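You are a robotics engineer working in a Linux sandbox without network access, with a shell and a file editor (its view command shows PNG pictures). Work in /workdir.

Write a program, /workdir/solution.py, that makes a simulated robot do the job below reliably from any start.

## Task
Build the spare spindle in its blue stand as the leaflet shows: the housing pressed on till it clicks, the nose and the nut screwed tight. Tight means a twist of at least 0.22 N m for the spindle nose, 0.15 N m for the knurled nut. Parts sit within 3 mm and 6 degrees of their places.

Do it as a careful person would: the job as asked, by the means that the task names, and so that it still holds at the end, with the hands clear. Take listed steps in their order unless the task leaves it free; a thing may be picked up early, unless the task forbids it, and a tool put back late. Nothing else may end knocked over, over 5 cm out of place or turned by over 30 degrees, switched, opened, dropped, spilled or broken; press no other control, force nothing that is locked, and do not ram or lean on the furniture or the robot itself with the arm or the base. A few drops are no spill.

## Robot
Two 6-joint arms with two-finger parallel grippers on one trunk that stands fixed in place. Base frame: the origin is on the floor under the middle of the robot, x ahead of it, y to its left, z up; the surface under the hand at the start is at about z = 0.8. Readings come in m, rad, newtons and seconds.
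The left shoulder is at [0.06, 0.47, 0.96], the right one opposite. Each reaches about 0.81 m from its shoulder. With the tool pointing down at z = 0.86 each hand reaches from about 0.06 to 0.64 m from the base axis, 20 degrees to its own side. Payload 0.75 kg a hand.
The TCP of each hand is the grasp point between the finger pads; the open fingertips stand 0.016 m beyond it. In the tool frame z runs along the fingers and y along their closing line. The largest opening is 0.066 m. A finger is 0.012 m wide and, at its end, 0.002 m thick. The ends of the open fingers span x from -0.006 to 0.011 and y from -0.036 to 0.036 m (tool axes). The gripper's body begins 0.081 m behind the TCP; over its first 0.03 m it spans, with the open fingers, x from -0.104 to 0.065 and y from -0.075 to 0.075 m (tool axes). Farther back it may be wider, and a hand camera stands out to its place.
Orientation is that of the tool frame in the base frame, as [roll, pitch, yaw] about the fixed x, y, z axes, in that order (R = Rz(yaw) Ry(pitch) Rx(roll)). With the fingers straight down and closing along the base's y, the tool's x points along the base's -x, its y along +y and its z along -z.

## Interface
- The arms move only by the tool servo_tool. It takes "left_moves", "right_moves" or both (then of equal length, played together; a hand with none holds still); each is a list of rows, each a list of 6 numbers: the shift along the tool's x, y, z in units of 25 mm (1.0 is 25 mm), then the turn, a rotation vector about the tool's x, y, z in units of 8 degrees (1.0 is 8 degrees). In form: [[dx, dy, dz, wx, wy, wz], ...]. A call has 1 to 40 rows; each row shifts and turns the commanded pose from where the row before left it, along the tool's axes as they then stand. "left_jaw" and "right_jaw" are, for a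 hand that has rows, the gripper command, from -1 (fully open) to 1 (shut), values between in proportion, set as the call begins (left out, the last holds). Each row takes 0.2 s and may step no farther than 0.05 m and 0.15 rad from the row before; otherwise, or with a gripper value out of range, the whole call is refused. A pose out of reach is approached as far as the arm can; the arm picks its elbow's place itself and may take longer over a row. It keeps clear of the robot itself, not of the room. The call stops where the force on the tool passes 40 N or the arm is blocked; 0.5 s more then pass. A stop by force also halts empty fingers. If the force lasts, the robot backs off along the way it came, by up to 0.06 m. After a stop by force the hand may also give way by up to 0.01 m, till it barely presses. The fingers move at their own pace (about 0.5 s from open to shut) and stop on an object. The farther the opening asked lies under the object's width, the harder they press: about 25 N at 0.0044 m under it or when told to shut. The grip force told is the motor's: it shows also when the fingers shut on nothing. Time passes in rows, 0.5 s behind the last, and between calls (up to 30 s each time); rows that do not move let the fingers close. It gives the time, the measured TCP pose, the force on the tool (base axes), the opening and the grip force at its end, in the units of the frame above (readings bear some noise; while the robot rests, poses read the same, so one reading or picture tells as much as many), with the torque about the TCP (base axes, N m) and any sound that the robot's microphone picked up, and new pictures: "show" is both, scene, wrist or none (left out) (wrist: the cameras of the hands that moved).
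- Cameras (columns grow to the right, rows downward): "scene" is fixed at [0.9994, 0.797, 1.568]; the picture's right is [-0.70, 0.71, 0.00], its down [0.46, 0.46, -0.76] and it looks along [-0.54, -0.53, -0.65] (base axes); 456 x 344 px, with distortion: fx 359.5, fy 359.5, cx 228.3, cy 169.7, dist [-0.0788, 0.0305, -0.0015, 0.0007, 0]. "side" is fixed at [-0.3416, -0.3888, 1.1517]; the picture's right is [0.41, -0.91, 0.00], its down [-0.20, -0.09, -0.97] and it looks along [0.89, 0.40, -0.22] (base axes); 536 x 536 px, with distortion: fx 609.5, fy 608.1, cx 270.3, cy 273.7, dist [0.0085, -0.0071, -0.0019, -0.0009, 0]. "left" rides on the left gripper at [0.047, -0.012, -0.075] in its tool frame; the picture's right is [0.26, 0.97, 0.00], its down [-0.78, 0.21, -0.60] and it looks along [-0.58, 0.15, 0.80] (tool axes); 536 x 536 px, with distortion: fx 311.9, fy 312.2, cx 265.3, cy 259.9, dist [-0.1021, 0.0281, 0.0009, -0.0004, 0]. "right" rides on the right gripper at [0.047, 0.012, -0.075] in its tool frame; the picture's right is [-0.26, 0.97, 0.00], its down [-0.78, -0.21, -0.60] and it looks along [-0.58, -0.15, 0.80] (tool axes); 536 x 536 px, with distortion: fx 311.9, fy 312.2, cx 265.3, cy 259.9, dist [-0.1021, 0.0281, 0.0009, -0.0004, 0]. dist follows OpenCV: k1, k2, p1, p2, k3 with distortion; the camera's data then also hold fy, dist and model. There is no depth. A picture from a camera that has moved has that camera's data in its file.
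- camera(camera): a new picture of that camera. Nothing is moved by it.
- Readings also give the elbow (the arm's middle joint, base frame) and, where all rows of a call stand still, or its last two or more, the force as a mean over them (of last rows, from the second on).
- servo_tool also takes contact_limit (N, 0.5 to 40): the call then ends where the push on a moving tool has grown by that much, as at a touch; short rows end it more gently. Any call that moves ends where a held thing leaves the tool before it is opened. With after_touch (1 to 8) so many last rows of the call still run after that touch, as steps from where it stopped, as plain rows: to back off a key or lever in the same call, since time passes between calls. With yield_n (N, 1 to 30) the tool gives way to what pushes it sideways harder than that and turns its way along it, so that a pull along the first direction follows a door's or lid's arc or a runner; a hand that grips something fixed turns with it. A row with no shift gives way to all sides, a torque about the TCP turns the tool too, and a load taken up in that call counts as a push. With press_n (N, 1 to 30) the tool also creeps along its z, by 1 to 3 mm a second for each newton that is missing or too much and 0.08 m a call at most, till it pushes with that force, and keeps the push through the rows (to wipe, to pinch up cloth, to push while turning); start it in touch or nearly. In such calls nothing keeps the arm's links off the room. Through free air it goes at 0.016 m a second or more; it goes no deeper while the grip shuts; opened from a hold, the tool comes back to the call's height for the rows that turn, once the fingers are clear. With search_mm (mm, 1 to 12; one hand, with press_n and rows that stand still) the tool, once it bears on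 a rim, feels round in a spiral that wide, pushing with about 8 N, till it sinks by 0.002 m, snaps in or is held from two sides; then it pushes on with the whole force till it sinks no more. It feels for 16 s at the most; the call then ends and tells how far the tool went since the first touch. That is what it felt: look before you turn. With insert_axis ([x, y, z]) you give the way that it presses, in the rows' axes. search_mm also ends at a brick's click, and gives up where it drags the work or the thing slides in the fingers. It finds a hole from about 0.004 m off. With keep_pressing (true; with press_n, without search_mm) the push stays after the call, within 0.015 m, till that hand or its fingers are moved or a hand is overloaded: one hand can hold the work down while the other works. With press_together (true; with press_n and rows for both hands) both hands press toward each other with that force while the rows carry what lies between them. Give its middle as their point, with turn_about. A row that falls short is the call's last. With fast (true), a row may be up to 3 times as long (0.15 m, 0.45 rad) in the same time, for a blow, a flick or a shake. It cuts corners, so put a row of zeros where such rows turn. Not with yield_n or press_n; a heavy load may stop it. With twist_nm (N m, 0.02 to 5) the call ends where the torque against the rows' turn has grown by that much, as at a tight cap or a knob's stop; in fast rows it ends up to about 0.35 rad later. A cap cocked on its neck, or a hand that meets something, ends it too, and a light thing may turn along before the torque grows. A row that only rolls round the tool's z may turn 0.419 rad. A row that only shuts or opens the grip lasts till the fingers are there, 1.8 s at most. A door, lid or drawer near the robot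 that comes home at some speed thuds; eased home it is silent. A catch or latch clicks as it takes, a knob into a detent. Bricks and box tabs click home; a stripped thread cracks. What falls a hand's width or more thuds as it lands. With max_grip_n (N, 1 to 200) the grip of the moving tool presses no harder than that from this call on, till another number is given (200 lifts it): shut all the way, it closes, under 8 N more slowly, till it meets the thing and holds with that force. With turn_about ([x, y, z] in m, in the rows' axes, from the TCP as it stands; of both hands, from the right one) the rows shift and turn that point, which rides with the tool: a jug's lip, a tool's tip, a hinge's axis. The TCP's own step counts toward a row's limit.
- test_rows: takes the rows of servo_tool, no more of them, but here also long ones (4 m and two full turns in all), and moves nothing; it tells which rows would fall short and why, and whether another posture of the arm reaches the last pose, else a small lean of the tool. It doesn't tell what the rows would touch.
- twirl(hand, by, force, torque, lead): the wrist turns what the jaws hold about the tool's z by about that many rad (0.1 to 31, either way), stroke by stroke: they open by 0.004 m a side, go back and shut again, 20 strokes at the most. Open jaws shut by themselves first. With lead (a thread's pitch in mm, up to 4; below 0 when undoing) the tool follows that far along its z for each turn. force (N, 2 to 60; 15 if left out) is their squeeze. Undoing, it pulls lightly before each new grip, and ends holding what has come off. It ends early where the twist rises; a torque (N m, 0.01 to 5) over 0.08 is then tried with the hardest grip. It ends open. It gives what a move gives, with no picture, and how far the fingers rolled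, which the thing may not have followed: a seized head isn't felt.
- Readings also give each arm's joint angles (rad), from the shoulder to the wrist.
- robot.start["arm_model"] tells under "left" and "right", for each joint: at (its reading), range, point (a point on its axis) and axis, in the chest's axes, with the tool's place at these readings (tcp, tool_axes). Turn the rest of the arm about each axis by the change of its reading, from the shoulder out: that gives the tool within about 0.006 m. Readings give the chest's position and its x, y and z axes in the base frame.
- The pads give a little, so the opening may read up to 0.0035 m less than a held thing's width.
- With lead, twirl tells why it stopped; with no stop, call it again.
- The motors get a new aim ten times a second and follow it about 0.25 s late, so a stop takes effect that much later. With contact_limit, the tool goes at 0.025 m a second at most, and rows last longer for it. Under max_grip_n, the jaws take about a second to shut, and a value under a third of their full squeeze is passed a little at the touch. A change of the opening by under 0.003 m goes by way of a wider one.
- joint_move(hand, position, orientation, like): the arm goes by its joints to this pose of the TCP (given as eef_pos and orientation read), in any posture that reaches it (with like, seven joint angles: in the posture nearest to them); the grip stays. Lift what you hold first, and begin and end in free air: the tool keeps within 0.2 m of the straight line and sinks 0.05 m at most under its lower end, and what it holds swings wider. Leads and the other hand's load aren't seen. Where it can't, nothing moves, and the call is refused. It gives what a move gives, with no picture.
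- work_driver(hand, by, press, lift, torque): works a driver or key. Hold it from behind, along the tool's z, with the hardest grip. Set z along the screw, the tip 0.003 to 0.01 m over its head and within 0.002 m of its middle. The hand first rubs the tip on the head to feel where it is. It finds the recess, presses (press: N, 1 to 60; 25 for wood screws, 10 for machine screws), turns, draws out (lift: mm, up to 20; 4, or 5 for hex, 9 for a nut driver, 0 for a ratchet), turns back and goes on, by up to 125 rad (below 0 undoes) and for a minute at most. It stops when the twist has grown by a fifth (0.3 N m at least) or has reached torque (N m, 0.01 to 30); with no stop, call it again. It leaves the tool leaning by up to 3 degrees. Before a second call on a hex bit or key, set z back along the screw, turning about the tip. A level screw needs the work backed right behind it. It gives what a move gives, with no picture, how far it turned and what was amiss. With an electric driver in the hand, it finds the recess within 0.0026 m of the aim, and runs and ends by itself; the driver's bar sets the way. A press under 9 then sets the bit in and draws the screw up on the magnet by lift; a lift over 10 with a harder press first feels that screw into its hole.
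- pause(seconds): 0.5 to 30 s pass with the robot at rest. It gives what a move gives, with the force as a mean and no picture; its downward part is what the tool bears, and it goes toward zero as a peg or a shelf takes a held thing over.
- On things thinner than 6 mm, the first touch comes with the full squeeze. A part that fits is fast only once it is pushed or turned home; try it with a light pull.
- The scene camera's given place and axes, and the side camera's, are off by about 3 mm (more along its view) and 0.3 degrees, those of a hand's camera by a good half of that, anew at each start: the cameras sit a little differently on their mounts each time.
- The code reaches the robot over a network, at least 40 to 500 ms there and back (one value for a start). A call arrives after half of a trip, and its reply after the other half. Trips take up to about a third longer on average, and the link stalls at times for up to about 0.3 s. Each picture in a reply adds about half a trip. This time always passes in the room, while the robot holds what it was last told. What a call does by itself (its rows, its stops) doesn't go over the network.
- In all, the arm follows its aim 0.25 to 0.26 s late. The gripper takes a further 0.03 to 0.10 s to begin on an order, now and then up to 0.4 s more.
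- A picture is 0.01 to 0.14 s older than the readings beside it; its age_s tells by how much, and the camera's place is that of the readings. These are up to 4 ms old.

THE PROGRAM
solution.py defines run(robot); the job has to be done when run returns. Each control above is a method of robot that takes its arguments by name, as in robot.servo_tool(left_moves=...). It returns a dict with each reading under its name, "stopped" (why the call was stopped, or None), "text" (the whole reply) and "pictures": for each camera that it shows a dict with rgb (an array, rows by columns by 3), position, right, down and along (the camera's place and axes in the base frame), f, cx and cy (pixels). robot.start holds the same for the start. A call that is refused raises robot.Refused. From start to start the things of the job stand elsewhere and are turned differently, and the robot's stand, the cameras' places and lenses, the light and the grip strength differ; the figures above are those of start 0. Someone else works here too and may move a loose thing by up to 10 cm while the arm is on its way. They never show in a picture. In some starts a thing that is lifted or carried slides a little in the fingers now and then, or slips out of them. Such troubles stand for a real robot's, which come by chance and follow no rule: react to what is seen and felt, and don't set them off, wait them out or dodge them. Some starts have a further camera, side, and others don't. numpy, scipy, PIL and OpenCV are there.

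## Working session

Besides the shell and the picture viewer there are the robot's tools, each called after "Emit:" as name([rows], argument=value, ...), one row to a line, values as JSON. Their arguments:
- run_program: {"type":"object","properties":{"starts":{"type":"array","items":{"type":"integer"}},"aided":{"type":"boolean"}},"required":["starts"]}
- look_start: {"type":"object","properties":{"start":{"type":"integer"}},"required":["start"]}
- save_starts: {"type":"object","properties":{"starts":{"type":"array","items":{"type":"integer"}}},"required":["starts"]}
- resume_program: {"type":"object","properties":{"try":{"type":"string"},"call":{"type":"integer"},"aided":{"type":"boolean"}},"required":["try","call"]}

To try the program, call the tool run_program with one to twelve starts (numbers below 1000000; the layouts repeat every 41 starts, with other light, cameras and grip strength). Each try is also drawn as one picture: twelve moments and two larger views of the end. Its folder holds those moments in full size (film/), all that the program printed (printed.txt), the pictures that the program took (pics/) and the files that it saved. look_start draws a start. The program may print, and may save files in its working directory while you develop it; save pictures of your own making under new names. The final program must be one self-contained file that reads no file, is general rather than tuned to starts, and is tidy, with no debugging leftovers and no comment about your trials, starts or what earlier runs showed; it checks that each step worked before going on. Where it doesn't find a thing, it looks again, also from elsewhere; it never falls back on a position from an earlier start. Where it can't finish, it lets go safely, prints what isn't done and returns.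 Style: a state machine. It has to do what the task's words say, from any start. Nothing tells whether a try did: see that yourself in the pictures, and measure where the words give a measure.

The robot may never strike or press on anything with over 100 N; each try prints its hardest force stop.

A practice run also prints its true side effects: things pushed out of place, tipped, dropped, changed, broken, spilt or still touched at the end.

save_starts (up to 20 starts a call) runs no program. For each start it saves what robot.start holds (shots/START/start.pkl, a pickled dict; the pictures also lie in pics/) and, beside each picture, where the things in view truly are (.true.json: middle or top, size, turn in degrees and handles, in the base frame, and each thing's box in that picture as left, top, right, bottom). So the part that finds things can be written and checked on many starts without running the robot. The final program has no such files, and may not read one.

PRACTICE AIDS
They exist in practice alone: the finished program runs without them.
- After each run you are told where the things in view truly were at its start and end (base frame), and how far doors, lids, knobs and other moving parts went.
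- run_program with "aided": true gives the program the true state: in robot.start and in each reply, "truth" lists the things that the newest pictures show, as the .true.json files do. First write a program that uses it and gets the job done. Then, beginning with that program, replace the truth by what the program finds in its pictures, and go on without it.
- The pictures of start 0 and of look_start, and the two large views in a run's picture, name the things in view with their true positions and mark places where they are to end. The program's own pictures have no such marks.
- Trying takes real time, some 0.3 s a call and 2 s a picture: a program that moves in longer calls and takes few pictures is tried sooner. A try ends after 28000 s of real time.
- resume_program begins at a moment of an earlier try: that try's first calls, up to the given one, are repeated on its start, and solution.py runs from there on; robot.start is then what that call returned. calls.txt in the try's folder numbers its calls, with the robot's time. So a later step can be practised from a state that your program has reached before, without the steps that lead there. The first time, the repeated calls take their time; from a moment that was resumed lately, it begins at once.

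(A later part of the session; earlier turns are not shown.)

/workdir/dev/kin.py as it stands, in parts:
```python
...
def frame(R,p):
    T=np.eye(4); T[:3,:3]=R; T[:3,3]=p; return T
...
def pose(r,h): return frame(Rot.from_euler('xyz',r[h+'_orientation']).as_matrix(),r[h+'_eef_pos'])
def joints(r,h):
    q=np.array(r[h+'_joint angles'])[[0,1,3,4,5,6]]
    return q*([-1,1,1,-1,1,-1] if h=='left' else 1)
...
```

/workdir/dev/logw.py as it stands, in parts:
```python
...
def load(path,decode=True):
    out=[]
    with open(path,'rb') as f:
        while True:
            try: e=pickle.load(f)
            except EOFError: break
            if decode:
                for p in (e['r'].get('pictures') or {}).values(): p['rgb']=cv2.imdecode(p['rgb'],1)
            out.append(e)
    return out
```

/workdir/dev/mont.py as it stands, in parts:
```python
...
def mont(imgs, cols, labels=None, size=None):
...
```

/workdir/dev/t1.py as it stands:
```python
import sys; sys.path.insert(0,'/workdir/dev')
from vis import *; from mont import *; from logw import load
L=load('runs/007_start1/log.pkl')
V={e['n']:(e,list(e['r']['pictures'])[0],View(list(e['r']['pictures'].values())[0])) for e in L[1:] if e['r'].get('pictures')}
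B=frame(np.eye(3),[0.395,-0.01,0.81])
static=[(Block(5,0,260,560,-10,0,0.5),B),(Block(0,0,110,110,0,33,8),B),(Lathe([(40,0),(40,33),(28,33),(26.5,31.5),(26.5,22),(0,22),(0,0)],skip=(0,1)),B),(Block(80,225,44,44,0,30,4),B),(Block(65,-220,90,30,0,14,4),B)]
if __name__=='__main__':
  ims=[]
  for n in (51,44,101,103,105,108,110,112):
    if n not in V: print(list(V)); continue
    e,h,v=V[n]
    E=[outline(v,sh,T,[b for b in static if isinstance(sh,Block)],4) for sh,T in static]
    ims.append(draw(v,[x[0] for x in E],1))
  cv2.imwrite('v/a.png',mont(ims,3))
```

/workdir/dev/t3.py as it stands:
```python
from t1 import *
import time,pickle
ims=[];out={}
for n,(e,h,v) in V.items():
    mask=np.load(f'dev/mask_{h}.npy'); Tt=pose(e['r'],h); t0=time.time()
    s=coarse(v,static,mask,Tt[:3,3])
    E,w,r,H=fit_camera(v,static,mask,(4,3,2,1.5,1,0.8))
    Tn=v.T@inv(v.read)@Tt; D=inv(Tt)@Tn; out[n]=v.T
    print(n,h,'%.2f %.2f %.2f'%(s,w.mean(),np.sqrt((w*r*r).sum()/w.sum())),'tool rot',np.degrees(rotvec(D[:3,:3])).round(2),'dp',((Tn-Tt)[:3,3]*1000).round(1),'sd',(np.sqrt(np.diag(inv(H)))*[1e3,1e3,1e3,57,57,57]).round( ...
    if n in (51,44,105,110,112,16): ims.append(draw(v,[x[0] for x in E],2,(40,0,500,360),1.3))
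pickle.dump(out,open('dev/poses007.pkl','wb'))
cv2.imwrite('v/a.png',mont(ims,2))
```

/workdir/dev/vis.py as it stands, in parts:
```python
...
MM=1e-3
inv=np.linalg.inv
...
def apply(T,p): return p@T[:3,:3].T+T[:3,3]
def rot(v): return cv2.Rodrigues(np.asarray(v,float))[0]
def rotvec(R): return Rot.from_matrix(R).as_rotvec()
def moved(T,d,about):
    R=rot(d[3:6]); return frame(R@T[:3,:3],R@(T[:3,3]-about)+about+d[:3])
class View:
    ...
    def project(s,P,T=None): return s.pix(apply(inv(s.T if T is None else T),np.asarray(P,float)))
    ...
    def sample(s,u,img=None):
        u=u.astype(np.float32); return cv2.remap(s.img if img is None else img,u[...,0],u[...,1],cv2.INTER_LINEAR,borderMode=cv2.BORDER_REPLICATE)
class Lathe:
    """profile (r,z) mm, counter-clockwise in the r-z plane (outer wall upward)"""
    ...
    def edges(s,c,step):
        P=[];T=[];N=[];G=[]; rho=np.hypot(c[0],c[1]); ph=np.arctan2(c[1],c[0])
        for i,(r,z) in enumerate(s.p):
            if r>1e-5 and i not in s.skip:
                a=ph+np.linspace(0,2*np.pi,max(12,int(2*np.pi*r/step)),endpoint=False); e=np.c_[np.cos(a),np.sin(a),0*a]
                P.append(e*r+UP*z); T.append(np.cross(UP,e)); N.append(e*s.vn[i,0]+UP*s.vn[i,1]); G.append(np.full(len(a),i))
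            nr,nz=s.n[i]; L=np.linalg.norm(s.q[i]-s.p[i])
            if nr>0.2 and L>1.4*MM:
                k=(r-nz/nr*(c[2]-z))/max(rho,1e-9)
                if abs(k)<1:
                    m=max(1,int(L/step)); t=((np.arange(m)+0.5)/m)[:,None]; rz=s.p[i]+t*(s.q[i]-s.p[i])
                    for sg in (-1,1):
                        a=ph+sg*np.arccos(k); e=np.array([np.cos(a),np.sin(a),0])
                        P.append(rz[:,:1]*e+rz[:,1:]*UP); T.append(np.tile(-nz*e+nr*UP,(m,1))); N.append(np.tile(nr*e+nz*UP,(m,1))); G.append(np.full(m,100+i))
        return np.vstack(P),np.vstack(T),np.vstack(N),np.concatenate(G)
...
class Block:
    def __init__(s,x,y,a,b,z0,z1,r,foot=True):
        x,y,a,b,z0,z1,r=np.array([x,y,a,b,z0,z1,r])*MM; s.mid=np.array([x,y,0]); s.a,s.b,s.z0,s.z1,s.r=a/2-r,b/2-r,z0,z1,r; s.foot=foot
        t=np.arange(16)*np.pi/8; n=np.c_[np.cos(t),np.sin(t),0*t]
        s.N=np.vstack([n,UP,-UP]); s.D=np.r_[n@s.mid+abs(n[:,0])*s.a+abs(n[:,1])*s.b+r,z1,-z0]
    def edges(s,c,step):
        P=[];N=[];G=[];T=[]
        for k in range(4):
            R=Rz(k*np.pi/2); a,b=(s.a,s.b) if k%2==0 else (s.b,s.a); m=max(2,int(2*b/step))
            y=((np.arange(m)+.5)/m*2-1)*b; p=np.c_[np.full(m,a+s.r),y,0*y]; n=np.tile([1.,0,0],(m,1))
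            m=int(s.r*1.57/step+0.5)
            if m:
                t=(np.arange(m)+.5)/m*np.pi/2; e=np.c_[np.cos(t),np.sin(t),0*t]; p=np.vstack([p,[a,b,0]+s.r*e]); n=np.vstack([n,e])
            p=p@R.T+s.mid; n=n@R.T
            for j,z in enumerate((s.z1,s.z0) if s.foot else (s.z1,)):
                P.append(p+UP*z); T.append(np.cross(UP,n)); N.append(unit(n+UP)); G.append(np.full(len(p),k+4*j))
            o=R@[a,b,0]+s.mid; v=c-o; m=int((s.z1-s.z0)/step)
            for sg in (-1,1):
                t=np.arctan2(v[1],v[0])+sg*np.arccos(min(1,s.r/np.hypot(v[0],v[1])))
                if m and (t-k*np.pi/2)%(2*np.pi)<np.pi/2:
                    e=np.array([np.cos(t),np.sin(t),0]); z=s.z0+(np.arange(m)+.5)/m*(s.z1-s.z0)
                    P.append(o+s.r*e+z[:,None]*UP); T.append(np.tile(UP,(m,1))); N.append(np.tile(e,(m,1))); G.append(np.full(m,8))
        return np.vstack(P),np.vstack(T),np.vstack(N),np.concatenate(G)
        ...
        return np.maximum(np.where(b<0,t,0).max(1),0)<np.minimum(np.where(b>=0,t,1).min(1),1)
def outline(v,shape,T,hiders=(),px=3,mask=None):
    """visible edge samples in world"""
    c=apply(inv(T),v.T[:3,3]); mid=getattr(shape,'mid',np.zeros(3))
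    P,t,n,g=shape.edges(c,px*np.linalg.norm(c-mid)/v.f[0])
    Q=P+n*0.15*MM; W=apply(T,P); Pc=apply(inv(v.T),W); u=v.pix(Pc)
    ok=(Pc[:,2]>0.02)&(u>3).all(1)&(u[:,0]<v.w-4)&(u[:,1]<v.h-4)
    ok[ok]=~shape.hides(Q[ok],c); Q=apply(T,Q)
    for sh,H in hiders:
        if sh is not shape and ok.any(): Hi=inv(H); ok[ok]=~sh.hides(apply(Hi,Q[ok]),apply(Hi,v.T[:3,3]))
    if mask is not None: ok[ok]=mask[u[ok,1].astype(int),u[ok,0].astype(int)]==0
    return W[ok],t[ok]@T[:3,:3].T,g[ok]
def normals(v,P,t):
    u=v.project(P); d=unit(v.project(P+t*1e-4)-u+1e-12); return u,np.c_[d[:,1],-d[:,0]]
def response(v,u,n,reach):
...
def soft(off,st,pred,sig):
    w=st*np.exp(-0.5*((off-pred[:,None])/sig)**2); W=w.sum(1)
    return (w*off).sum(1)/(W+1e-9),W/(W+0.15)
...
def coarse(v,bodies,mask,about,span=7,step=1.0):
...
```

View /workdir/v/a.png

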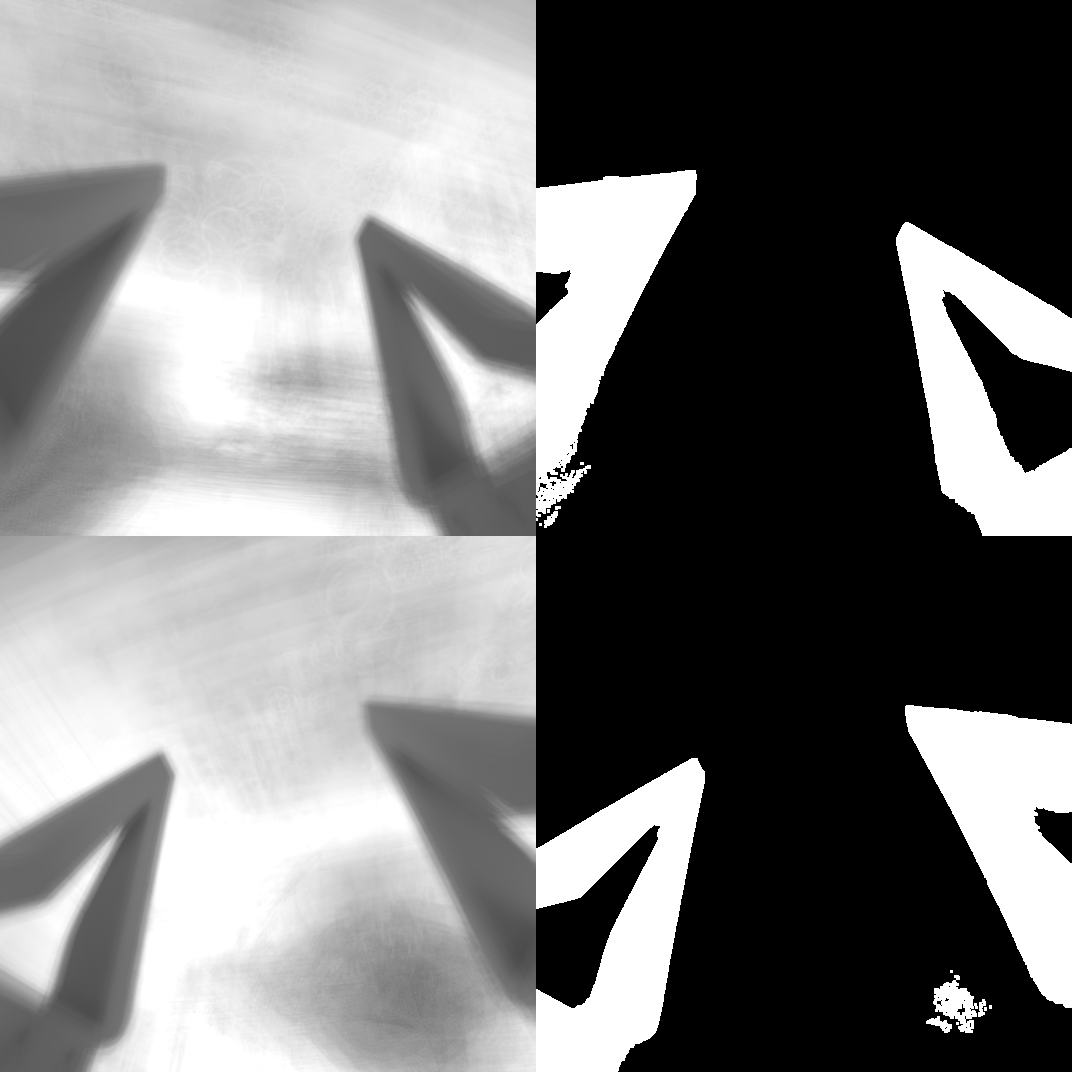

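```bash
cd /workdir; python3 - <<'E'
s=open('dev/logw.py').read()
s=s.replace("            out.append(e)","            if out and e['name']=='camera': e['r']={**{k:x for k,x in out[-1]['r'].items() if k!='pictures'},**e['r']}\n            out.append(e)")
open('dev/logw.py','w').write(s)
E
python3 dev/t3.py
```

```text
4 right 0.24 0.61 0.59 tool rot [-1.29 -2.34  3.13] dp [-4.2  4.1 -1.4] sd [0.22 0.43 0.41 0.06 0.08 0.08] [ 0.97  0.31  1.76  0.    1.06 -0.  ]
8 right 0.34 0.61 0.70 tool rot [ 0.66 -2.16  4.36] dp [ 1.2 -1.1  3.3] sd [0.26 0.5  0.53 0.09 0.1  0.07] [ 0.97  0.03  2.42  0.04 -0.02 -0.04]
12 right 0.21 0.66 0.60 tool rot [-1.14 -2.29  3.74] dp [-3.3  3.4 -1.1] sd [0.25 0.35 0.64 0.08 0.12 0.08] [ 0.73  0.03  2.24  0.01  0.86 -0.01]
16 right 0.25 0.63 0.70 tool rot [-1.78 -1.81  4.33] dp [ 8.6  2.7 -6.8] sd [0.59 0.36 0.9  0.12 0.15 0.11] [ 0.73 -0.23  2.82 -0.06 -0.17  0.05]
20 right 0.37 0.51 0.72 tool rot [-2.74 -0.49  3.28] dp [ 4.5 -0.4  3.9] sd [0.77 0.61 0.89 0.23 0.24 0.09] [ 0.5   0.14  2.11  0.01  0.88 -0.01]
24 right 0.30 0.52 0.65 tool rot [ 0.51 -2.44  3.68] dp [-1.7 -5.1  3.8] sd [1.31 0.86 1.26 0.22 0.24 0.21] [ 0.5  -0.09  2.71 -0.06 -0.19  0.06]
28 right 0.18 0.61 0.43 tool rot [-1.37 -3.39  2.26] dp [-2.8  2.8 -2.7] sd [0.47 0.58 0.3  0.12 0.12 0.13] [ 0.76  0.45  1.51  0.    1.18 -0.  ]
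32 right 0.18 0.58 0.61 tool rot [ 0.57 -2.17  3.72] dp [-0.5 -4.7  5.4] sd [0.51 0.46 0.33 0.09 0.08 0.14] [ 0.76  0.12  2.23  0.09  0.08 -0.09]
36 right 0.30 0.65 0.64 tool rot [ 4.45 -0.9   2.83] dp [  9.7  11.4 -20.3] sd [1.72 1.11 0.83 0.45 0.6  0.21] [ 0.52  0.5   1.37  0.01  1.26 -0.01]
40 right 0.33 0.62 0.53 tool rot [ 7.87 -8.67  2.56] dp [-10.    6.2  -8.1] sd [1.47 0.73 0.87 0.16 0.43 0.24] [ 0.51  0.14  2.14  0.08  0.15 -0.08]
44 right 0.27 0.62 0.58 tool rot [-0.47 -2.13  3.4 ] dp [-3.8  3.7  1.1] sd [0.22 0.27 0.25 0.08 0.08 0.09] [ 0.94  0.56  1.28 -0.    1.03  0.  ]
48 right 0.28 0.65 0.58 tool rot [ 0.15 -2.55  3.6 ] dp [-0.  -0.8  3.2] sd [0.18 0.16 0.2  0.05 0.05 0.09] [ 0.94  0.39  1.81  0.01  0.23 -0.02]
51 right 0.29 0.60 0.76 tool rot [-2.11 -2.46  1.55] dp [-2.4  0.1 -0.6] sd [1.05 0.92 1.05 0.14 0.19 0.09] [ 0.79 -0.14  1.78  0.    1.51  0.  ]
54 left 0.23 0.53 0.75 tool rot [ 2.17 -2.85  2.72] dp [-5.4 -1.2  2.8] sd [0.24 0.3  0.27 0.06 0.08 0.06] [-0.87  0.27  1.9  -0.    0.96  0.  ]
58 left 0.28 0.58 0.75 tool rot [ 4.65 -1.66 -1.86] dp [-0.8  6.1  3.7] sd [0.26 0.47 0.71 0.11 0.13 0.07] [-0.88  0.01  2.52 -0.04 -0.11  0.03]
62 left 0.22 0.55 0.59 tool rot [ 2.59 -2.88  2.3 ] dp [-8.7 -1.5  5.1] sd [0.18 0.26 0.33 0.05 0.08 0.04] [-1.12  0.61  1.32  0.    1.21 -0.  ]
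66 left 0.21 0.61 0.62 tool rot [-0.06 -2.64  0.64] dp [-1.8 -1.9  6.5] sd [0.24 0.38 0.36 0.06 0.1  0.1 ] [-1.12  0.28  2.09  0.13  0.06 -0.13]
70 left 0.23 0.60 0.66 tool rot [ 0.81 -2.41  1.08] dp [-10.1  -2.    7.8] sd [0.48 0.35 0.45 0.08 0.11 0.12] [-0.87  0.4   1.6  -0.    0.88  0.  ]
74 left 0.19 0.63 0.52 tool rot [-0.36 -2.57  0.95] dp [-2.6  1.4  6.7] sd [0.5  0.41 0.36 0.09 0.08 0.16] [-0.87  0.28  2.05 -0.02  0.1   0.02]
78 left 0.22 0.63 0.58 tool rot [ 1.67 -2.94  2.15] dp [-7.8 -3.   6. ] sd [0.21 0.18 0.22 0.05 0.07 0.08] [-0.96  0.62  1.18  0.    1.08 -0.  ]
82 left 0.22 0.65 0.54 tool rot [ 0.05 -2.84  0.99] dp [-3.5  0.7  7.1] sd [0.19 0.18 0.19 0.05 0.05 0.1 ] [-0.96  0.44  1.73  0.01  0.26 -0.  ]
86 left 0.18 0.61 0.62 tool rot [ 2.61 -2.98  2.93] dp [-6.3 -2.1  5.1] sd [0.62 0.62 0.32 0.13 0.15 0.08] [-0.71  0.45  1.36 -0.    1.32 -0.  ]
90 left 0.22 0.56 0.59 tool rot [ 0.14 -3.    1.36] dp [-3.2  1.4  5.7] sd [0.49 0.42 0.35 0.08 0.11 0.1 ] [-0.71  0.07  2.13 -0.01  0.23  0.01]
94 left 0.27 0.58 0.67 tool rot [ 2.48 -0.79  3.46] dp [-0.9 -7.   4.1] sd [1.61 1.64 0.94 0.33 0.32 0.1 ] [-0.55  0.43  1.12 -0.01  1.58  0.  ]
98 left 0.29 0.77 0.29 tool rot [ 0.39 -3.98  1.92] dp [-8.3 -1.5  4.4] sd [ 5.11 10.    9.07  1.28  1.41  0.96] [-0.55 -0.04  1.96 -0.02  0.52  0.01]
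101 left 0.29 0.68 0.60 tool rot [ 2.24 -2.61  3.13] dp [-11.7  -2.    6.6] sd [1.09 0.68 0.96 0.11 0.2  0.07] [-0.78 -0.15  1.79 -0.    1.51  0.01]
103 left 0.30 0.66 0.70 tool rot [ 1.61 -2.86  4.71] dp [-10.4  -1.4   4.7] sd [1.6  0.86 0.58 0.12 0.24 0.07] [-0.78  0.47  0.85 -0.    2.11  0.  ]
105 left 0.28 0.64 0.64 tool rot [ 2.74 -1.25  3.75] dp [-10.4  -5.3   7.8] sd [1.27 1.11 0.48 0.17 0.22 0.1 ] [-0.8   0.48  0.9  -0.    1.76 -0.49]
107 left 0.27 0.64 0.59 tool rot [ 4.11 -1.14  4.72] dp [-4.9 -1.6  0. ] sd [3.63 3.46 1.87 0.52 0.54 0.14] [-0.68  0.2   1.24 -0.01  2.01 -0.5 ]
110 right 0.30 0.64 0.68 tool rot [-1.46 -2.37  1.27] dp [-6.3  2.8  1. ] sd [1.65 1.13 0.57 0.15 0.25 0.08] [0.79 0.47 0.85 0.   2.11 0.  ]
112 right 0.34 0.65 0.68 tool rot [-2.46 -2.27  1.63] dp [-7.9  3.9 -1.9] sd [1.16 1.   0.47 0.15 0.2  0.1 ] [0.8  0.48 0.9  0.   1.76 0.49]
114 right 0.29 0.56 0.72 tool rot [-4.93  1.05 -1.65] dp [13.5 -8.1  4.5] sd [3.   3.26 1.53 0.49 0.44 0.12] [0.68 0.2  1.23 0.   2.02 0.49]
```

View /workdir/v/a.png

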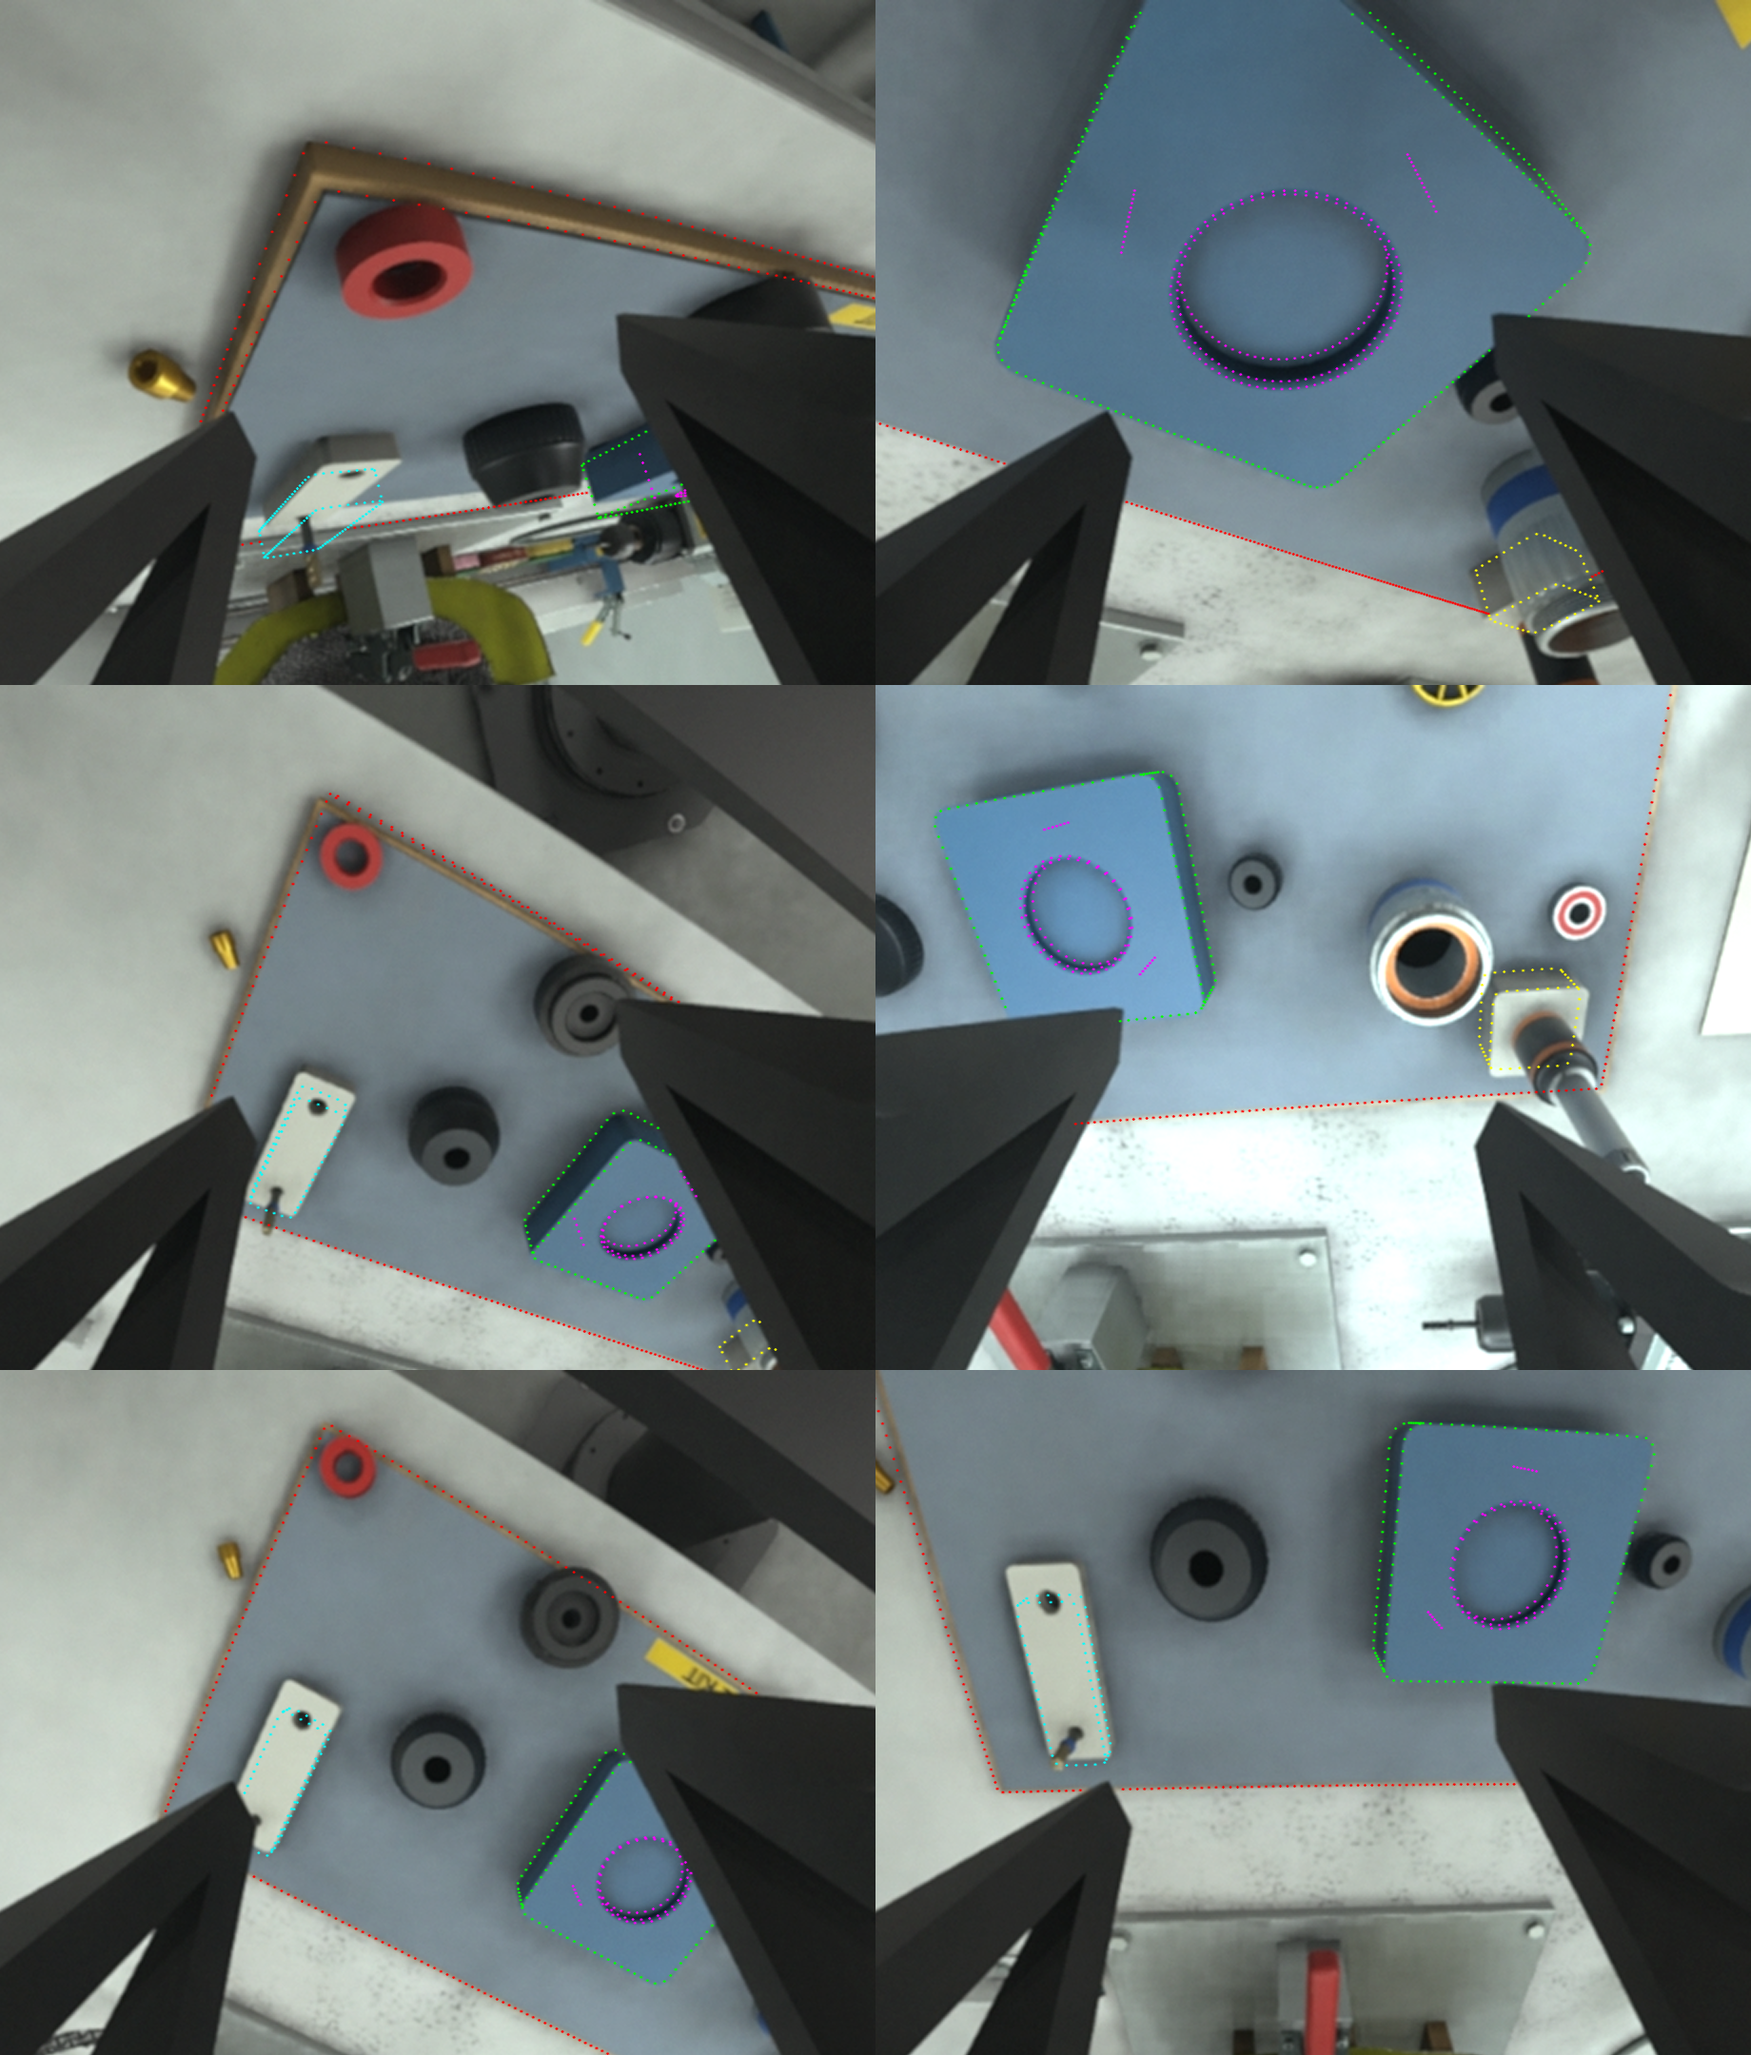

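```bash
cd /workdir; cat > dev/t4.py <<'E'
from t1 import *
import pickle
P=pickle.load(open('dev/poses007.pkl','rb'))
def ortho(v,x0,x1,y0,y1,z,s):
    X,Y=np.meshgrid(np.arange(x0,x1,1/s),np.arange(y0,y1,1/s))
    W=apply(B,np.stack([X,Y,0*X+z],-1).reshape(-1,3)*MM); u=v.project(W).reshape(*X.shape,2)
    im=np.clip(v.sample(u)[...,::-1]*1.4,0,255).astype(np.uint8).copy()
    for x in range(x0,x1,10): cv2.line(im,(int((x-x0)*s),0),(int((x-x0)*s),im.shape[0]),(0,0,255) if x%50==0 else (90,90,90),1); cv2.putText(im,str(x),(int((x-x0)*s),10),0,0.3,(255,255,255))
    for y in range(y0,y1,10): cv2.line(im,(0,int((y-y0)*s)),(im.shape[1],int((y-y0)*s)),(0,0,255) if y%50==0 else (90,90,90),1); cv2.putText(im,str(y),(0,int((y-y0)*s)),0,0.3,(255,255,255))
    return im
for n in P: V[n][2].T=P[n]
cv2.imwrite('v/a.png',mont([ortho(V[62][2],-150,-70,-80,80,0,4),ortho(V[112][2],-10,130,-290,-180,14,4),ortho(V[86][2],30,150,170,290,30,4)],3))
E
python3 dev/t4.py
```

```text
(no output)
```

View /workdir/v/a.png

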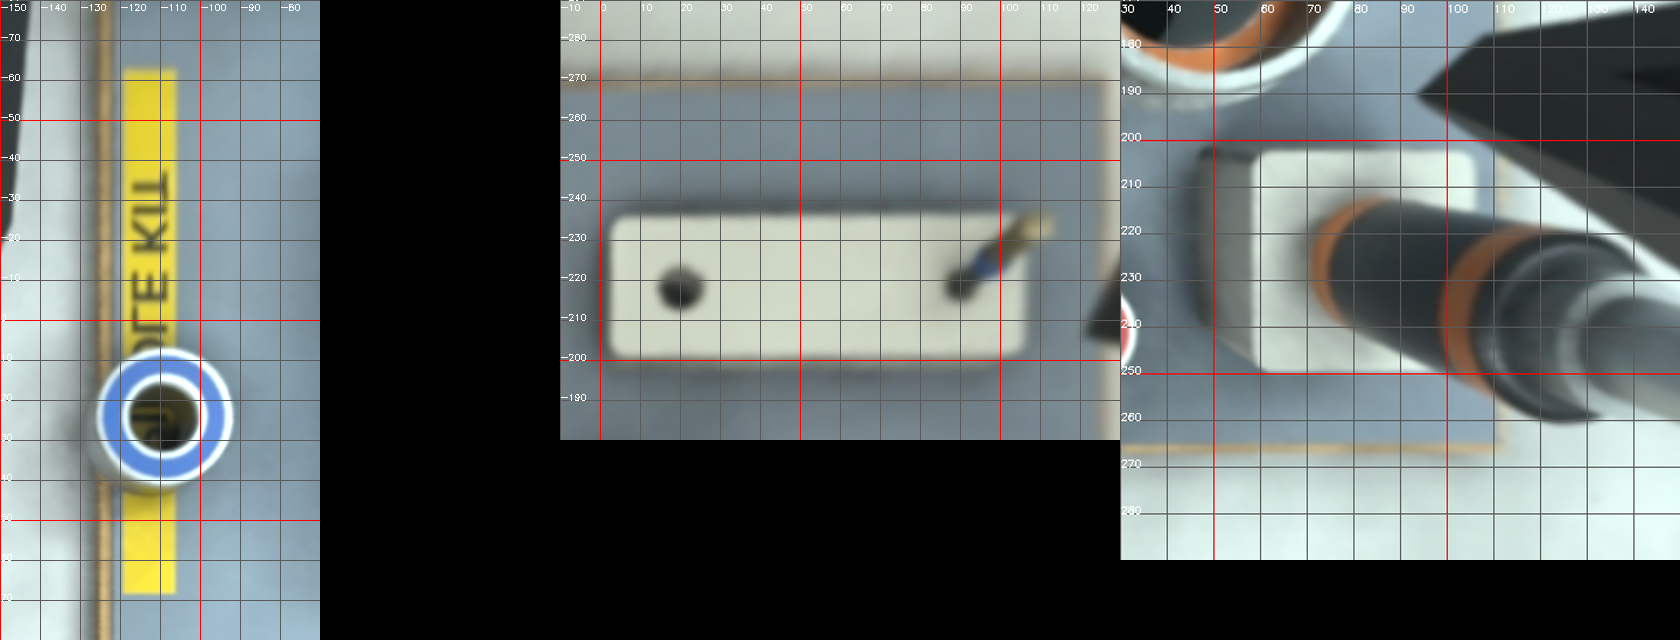

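```bash
cd /workdir; python3 - <<'E'
s=open('dev/vis.py').read()
s=s.replace("def outline(v,shape,T,hiders=(),px=3,mask=None):","def outline(v,shape,T,hiders=(),px=3,mask=None,full=False):")
s=s.replace("    P,t,n,g=shape.edges(c,px*np.linalg.norm(c-mid)/v.f[0])\n","    step=px*np.linalg.norm(c-mid)/v.f[0]; P,t,n,g=shape.edges(c,step)\n")
s=s.replace("    return W[ok],t[ok]@T[:3,:3].T,g[ok]","    if full: return W[ok],t[ok]@T[:3,:3].T,g[ok],ok,c,step\n    return W[ok],t[ok]@T[:3,:3].T,g[ok]")
s=s.replace("if nr>0.2 and L>1.4*MM:","if nr>0.2 and L>1.4*MM and 100+i not in s.skip:")
s=s.replace("np.r_[n@s.mid+abs(n[:,0])*s.a+abs(n[:,1])*s.b+r,z1,-z0]","np.r_[n@s.mid+abs(n[:,0])*s.a+abs(n[:,1])*s.b+r,z1,-z0]")
s=s.replace("m=int(s.r*1.57/step+0.5)","m=int(max(s.r,0)*1.57/step+0.5)")
open('dev/vis.py','w').write(s)
E
cat > dev/ba.py <<'E'
from vis import *
def hiders_for(name,bodies):
    return [b for k,b in bodies.items() if k!=name and not (name=='pocket' and k=='stand') and not(name.endswith('hole') and k=='burrblock') and k not in('label','mat','board')]
def ba(views,build,par,free,sigs,cam_prior=(0.01,0.05),use=None,par_sd=3.0,px=3,verbose=True):
    """views: list of (View,mask,key); build(par,key)->{name:(shape,T)}"""
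    par=dict(par); K=len(free); T0=[v.T.copy() for v,_,_ in views]; p0=np.array([par[k] for k in free])
    for sig in sigs:
        data=[]
        for v,mask,key in views:
            b=build(par,key); bp=[build({**par,k:par[k]+1e-3},key) for k in free]; Ps=[];ts=[];Js=[];Gs=[]
            for name,(sh,T) in b.items():
                if use and not use(name,key): continue
                P,t,g,ok,c,step=outline(v,sh,T,hiders_for(name,b),px,mask,True)
                if not len(P): continue
                u,n=normals(v,P,t); J=np.zeros((len(P),K))
                for j in range(K):
                    s2,T2=bp[j][name]
                    same=np.allclose(T2,T,atol=1e-9,rtol=0) and (np.array_equal(s2.p,sh.p) if hasattr(sh,'p') else np.array_equal(s2.D,sh.D))
                    if same: continue
                    Q=s2.edges(c,step)[0]
                    if len(Q)==len(ok): J[:,j]=((v.project(apply(T2,Q[ok]))-u)*n).sum(1)/1e-3
                Ps.append(P);ts.append(t);Js.append(J);Gs+=[(name,x) for x in g]
            if not Ps: data.append(None); continue
            P=np.vstack(Ps);t=np.vstack(ts);u,n=normals(v,P,t); off,st=response(v,u,n,int(2.5*sig+2))
            Jc=np.stack([((v.project(P,moved(v.T,d,v.T[:3,3]))-u)*n).sum(1)/1e-5 for d in np.eye(6)*1e-5],1)
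            data.append((np.vstack(Js),Jc,off,st,Gs))
        N=K+6*len(views); x=np.zeros(N)
        for _ in range(6):
            H=np.zeros((N,N)); g=np.zeros(N); H[:K,:K]=np.eye(K)/par_sd**2; g[:K]=(p0-[par[k] for k in free])/par_sd**2; stats={}
            for i,d in enumerate(data):
                v=views[i][0]; ic=K+6*i+np.arange(6); L=np.repeat(cam_prior,3)**-2.; H[ic,ic]+=L; g[ic]-=L*np.r_[v.T[:3,3]-T0[i][:3,3],rotvec(v.T[:3,:3]@T0[i][:3,:3].T)]
                if d is None: continue
                idx=np.r_[np.arange(K),ic]; J=np.c_[d[0],d[1]]; y,w=soft(d[2],d[3],J@x[idx],sig); w2=w/(2*sig)**2
                H[np.ix_(idx,idx)]+=(J.T*w2)@J; g[idx]+=(J.T*w2)@y
                for G,a,b_ in zip(d[4],w,y-J@x[idx]): stats.setdefault(G,[]).append((a,b_))
            x=np.linalg.solve(H,g)
        for j,k in enumerate(free): par[k]+=x[j]
        for i,(v,_,_) in enumerate(views): v.T=moved(v.T,x[K+6*i:K+6*i+6],v.T[:3,3])
    sd=np.sqrt(np.diag(inv(H)))
    if verbose:
        print(' '.join(f'{k}={par[k]:.2f}({sd[j]:.2f})' for j,k in enumerate(free)))
        print(' '.join(f"{G[0]}.{G[1]}:n{len(a)},w{np.mean([b[0] for b in a]):.2f},r{np.sqrt(np.average([b[1]**2 for b in a],weights=[b[0]+1e-9 for b in a])):.2f}" for G,a in sorted(stats.items())))
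    return par
E
cat > dev/t5.py <<'E'
from t1 import *
from ba import *
import pickle
P=pickle.load(open('dev/poses007.pkl','rb'))
par=dict(ma=254,mb=554,mz=0,ba=260,bb=560,sz=33,sa=110,sr=8,p1=28,p2=26.5,pz=31.5,pf=22,ra=46,rz=30,rr=4,ua=102,ub=34,uz=14,ur=4,lx=-113,la=13,lb=130,h1=5.5)
def build(p,key=None):
    return dict(board=(Block(5,0,p['ba'],p['bb'],-10,-10+1e-3,1,foot=False),B),mat=(Block(5,0,p['ma'],p['mb'],-1,p['mz'],0.1,foot=False),B),stand=(Block(0,0,p['sa'],p['sa'],0,p['sz'],p['sr']),B),
      pocket=(Lathe([(40,0),(40,p['sz']),(p['p1'],p['sz']),(p['p2'],p['pz']),(p['p2'],p['pf']),(0,p['pf']),(0,0)],skip=(0,1,100)),B),
      rotorblock=(Block(80,225,p['ra'],p['ra'],0,p['rz'],p['rr']),B),burrblock=(Block(55,-220,p['ua'],p['ub'],0,p['uz'],p['ur']),B),label=(Block(p['lx'],0,p['la'],p['lb'],-1,0.2,0.1,foot=False),B),
      hole=(Lathe([(p['h1']+1,p['uz']-1),(p['h1']+1,p['uz']),(p['h1'],p['uz']),(p['h1'],p['uz']-1)],skip=(0,1,3)),B@frame(np.eye(3),[0.02,-0.22,0])))
if __name__=='__main__':
  views=[]
  for n,(e,h,v) in V.items():
    mask=np.load(f'dev/mask_{h}.npy'); Tt=pose(e['r'],h)
    D=frame(rot(np.radians([1.2,-2.6,2.2] if h=='left' else [-0.8,-2.3,3.2])),[0,0,0]); Tn=Tt@D; Tn[:3,3]+=np.array([-6,-1,6] if h=='left' else [-3,2,1])*MM
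    v.T=Tn@inv(Tt)@v.read
    b=list(build(par).values())
    coarse(v,b[1:],mask,Tn[:3,3],3,0.5)
    views.append((v,mask,n))
  def bb(p,k):
    b=build(p); b['board']=(b['board'][0],B); return b
  use=lambda name,key: name!='board'
  par=ba(views,build,par,[],(5,4,3,2),cam_prior=(0.004,0.03),use=use,verbose=False)
  par=ba(views,build,par,[k for k in par if k not in('ba','bb','mz')],(2,1.5,1,0.8,0.8),use=use)
  pickle.dump(({n:v.T for v,_,n in views},par),open('dev/poses007b.pkl','wb'))
  for v,_,n in views:
    e,h,_=V[n]; Tt=pose(e['r'],h); Tn=v.T@inv(v.read)@Tt; D=inv(Tt)@Tn
    print(n,h,'tool rot',np.degrees(rotvec(D[:3,:3])).round(2),'dp',((Tn-Tt)[:3,3]*1000).round(1),joints(e['r'],h).round(2))
E
time python3 dev/t5.py
```

```text
ma=253.93(0.15) mb=553.76(0.21) sz=33.16(0.06) sa=109.95(0.09) sr=8.25(0.20) p1=27.76(0.05) p2=26.63(0.05) pz=31.73(0.09) pf=24.85(0.10) ra=47.07(0.14) rz=30.03(0.16) rr=4.63(0.39) ua=103.36(0.23) ub=35.14(0.09) uz=11.87(0.09) ur=4.67(0.33) lx=-113.02(0.08) la=13.09(0.08) lb=130.19(0.29) h1=5.33(0.10)
burrblock.0:n227,w0.63,r0.72 burrblock.1:n641,w0.79,r0.34 burrblock.2:n128,w0.82,r0.59 burrblock.3:n591,w0.78,r0.40 burrblock.4:n14,w0.28,r0.95 burrblock.5:n315,w0.42,r0.75 burrblock.6:n122,w0.59,r0.76 burrblock.7:n212,w0.24,r0.76 burrblock.8:n98,w0.66,r0.72 hole.2:n204,w0.73,r0.50 label.0:n426,w0.66,r0.44 label.1:n35,w0.78,r0.54 label.2:n384,w0.67,r0.49 label.3:n47,w0.78,r0.53 mat.0:n3715,w0.80,r0.30 mat.1:n410,w0.76,r0.34 mat.2:n1055,w0.68,r0.52 mat.3:n807,w0.76,r0.41 pocket.2:n1269,w0.60,r0.71 pocket.3:n981,w0.76,r0.59 pocket.4:n576,w0.79,r0.47 rotorblock.0:n167,w0.36,r0.77 rotorblock.1:n138,w0.72,r0.42 rotorblock.2:n137,w0.75,r0.33 rotorblock.3:n181,w0.66,r0.46 rotorblock.5:n41,w0.54,r0.52 rotorblock.6:n159,w0.46,r0.76 rotorblock.7:n95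,w0.46,r0.79 rotorblock.8:n210,w0.68,r0.55 stand.0:n887,w0.76,r0.31 stand.1:n797,w0.80,r0.35 stand.2:n613,w0.82,r0.28 stand.3:n816,w0.78,r0.33 stand.4:n21,w0.40,r1.12 stand.5:n500,w0.53,r0.79 stand.6:n501,w0.27,r0.93 stand.7:n356,w0.59,r0.83 stand.8:n425,w0.77,r0.41
4 right tool rot [-1.61 -1.97  3.21] dp [-3.8  4.6 -0.5] [ 0.97  0.31  1.76  0.    1.06 -0.  ]
8 right tool rot [ 0.31 -2.03  4.3 ] dp [ 1.6 -2.1  3.8] [ 0.97  0.03  2.42  0.04 -0.02 -0.04]
12 right tool rot [-1.43 -2.01  3.45] dp [-2.1  3.7 -0.6] [ 0.73  0.03  2.24  0.01  0.86 -0.01]
16 right tool rot [ 0.98 -1.6   4.18] dp [-0.2  4.3  4.1] [ 0.73 -0.23  2.82 -0.06 -0.17  0.05]
20 right tool rot [-1.54 -1.88  3.47] dp [-1.5  2.8 -0.1] [ 0.5   0.14  2.11  0.01  0.88 -0.01]
24 right tool rot [ 1.17 -2.17  4.47] dp [-0.2 -1.8  3.4] [ 0.5  -0.09  2.71 -0.06 -0.19  0.06]
28 right tool rot [-1.91 -1.99  2.81] dp [-2.2  3.6 -0.5] [ 0.76  0.45  1.51  0.    1.18 -0.  ]
32 right tool rot [ 0.31 -2.1   3.8 ] dp [ 1.  -2.4  4. ] [ 0.76  0.12  2.23  0.09  0.08 -0.09]
36 right tool rot [-2.69  0.85  3.07] dp [ 4.3  4.  -2.2] [ 0.52  0.5   1.37  0.01  1.26 -0.01]
40 right tool rot [ 0.25 -1.73  4.14] dp [ 1.1 -3.3  4.1] [ 0.51  0.14  2.14  0.08  0.15 -0.08]
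44 right tool rot [-1.23 -1.72  3.41] dp [-2.7  3.5  1.4] [ 0.94  0.56  1.28 -0.    1.03  0.  ]
48 right tool rot [ 0.12 -1.97  3.98] dp [ 0.2 -0.8  3.9] [ 0.94  0.39  1.81  0.01  0.23 -0.02]
51 right tool rot [-2.01 -1.86  2.33] dp [-4.2  6.1  0.4] [ 0.79 -0.14  1.78  0.    1.51  0.  ]
54 left tool rot [ 2.38 -2.45  2.41] dp [-4.3 -4.6  2.9] [-0.87  0.27  1.9  -0.    0.96  0.  ]
58 left tool rot [-0.48 -2.32  0.83] dp [-2.7  1.   6.2] [-0.88  0.01  2.52 -0.04 -0.11  0.03]
62 left tool rot [ 2.6  -2.38  2.24] dp [-8.7 -5.3  5.6] [-1.12  0.61  1.32  0.    1.21 -0.  ]
66 left tool rot [ 0.2  -2.34  0.71] dp [-3.6 -0.7  7.9] [-1.12  0.28  2.09  0.13  0.06 -0.13]
70 left tool rot [ 1.79 -2.32  1.46] dp [-6.1 -3.7  5.5] [-0.87  0.4   1.6  -0.    0.88  0.  ]
74 left tool rot [-0.05 -2.27  0.76] dp [-2.3  1.6  7.1] [-0.87  0.28  2.05 -0.02  0.1   0.02]
78 left tool rot [ 2.27 -2.33  1.87] dp [-6.5 -3.3  6.4] [-0.96  0.62  1.18  0.    1.08 -0.  ]
82 left tool rot [ 0.2  -2.27  0.73] dp [-3.1  0.5  7.8] [-0.96  0.44  1.73  0.01  0.26 -0.  ]
86 left tool rot [ 2.53 -2.17  2.5 ] dp [-6.4 -4.4  4.2] [-0.71  0.45  1.36 -0.    1.32 -0.  ]
90 left tool rot [ 0.09 -2.26  0.79] dp [-3.6  1.8  7. ] [-0.71  0.07  2.13 -0.01  0.23  0.01]
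94 left tool rot [ 2.55 -2.6   3.11] dp [-6.9 -2.5  4.1] [-0.55  0.43  1.12 -0.01  1.58  0.  ]
98 left tool rot [-0.87 -2.83  1.75] dp [-7.2 -3.7  2.2] [-0.55 -0.04  1.96 -0.02  0.52  0.01]
101 left tool rot [ 2.74 -2.2   3.  ] dp [-8.3 -5.1  5. ] [-0.78 -0.15  1.79 -0.    1.51  0.01]
103 left tool rot [ 2.68 -2.03  4.61] dp [-5.8 -3.2  3.7] [-0.78  0.47  0.85 -0.    2.11  0.  ]
105 left tool rot [ 3.45 -0.62  3.66] dp [-7.2 -4.5  5. ] [-0.8   0.48  0.9  -0.    1.76 -0.49]
107 left tool rot [ 3.3  -0.71  4.36] dp [-7.8 -5.   3.5] [-0.68  0.2   1.24 -0.01  2.01 -0.5 ]
110 right tool rot [-2.28 -1.74  1.11] dp [-1.6  4.  -1.5] [0.79 0.47 0.85 0.   2.11 0.  ]
112 right tool rot [-2.8  -0.31  1.79] dp [-0.6  4.5 -0. ] [0.8  0.48 0.9  0.   1.76 0.49]
114 right tool rot [-2.17 -0.22  1.4 ] dp [-1.4  8.  -1.4] [0.68 0.2  1.23 0.   2.02 0.49]
real	0m50.471s
user	0m48.598s
sys	0m2.141s
```

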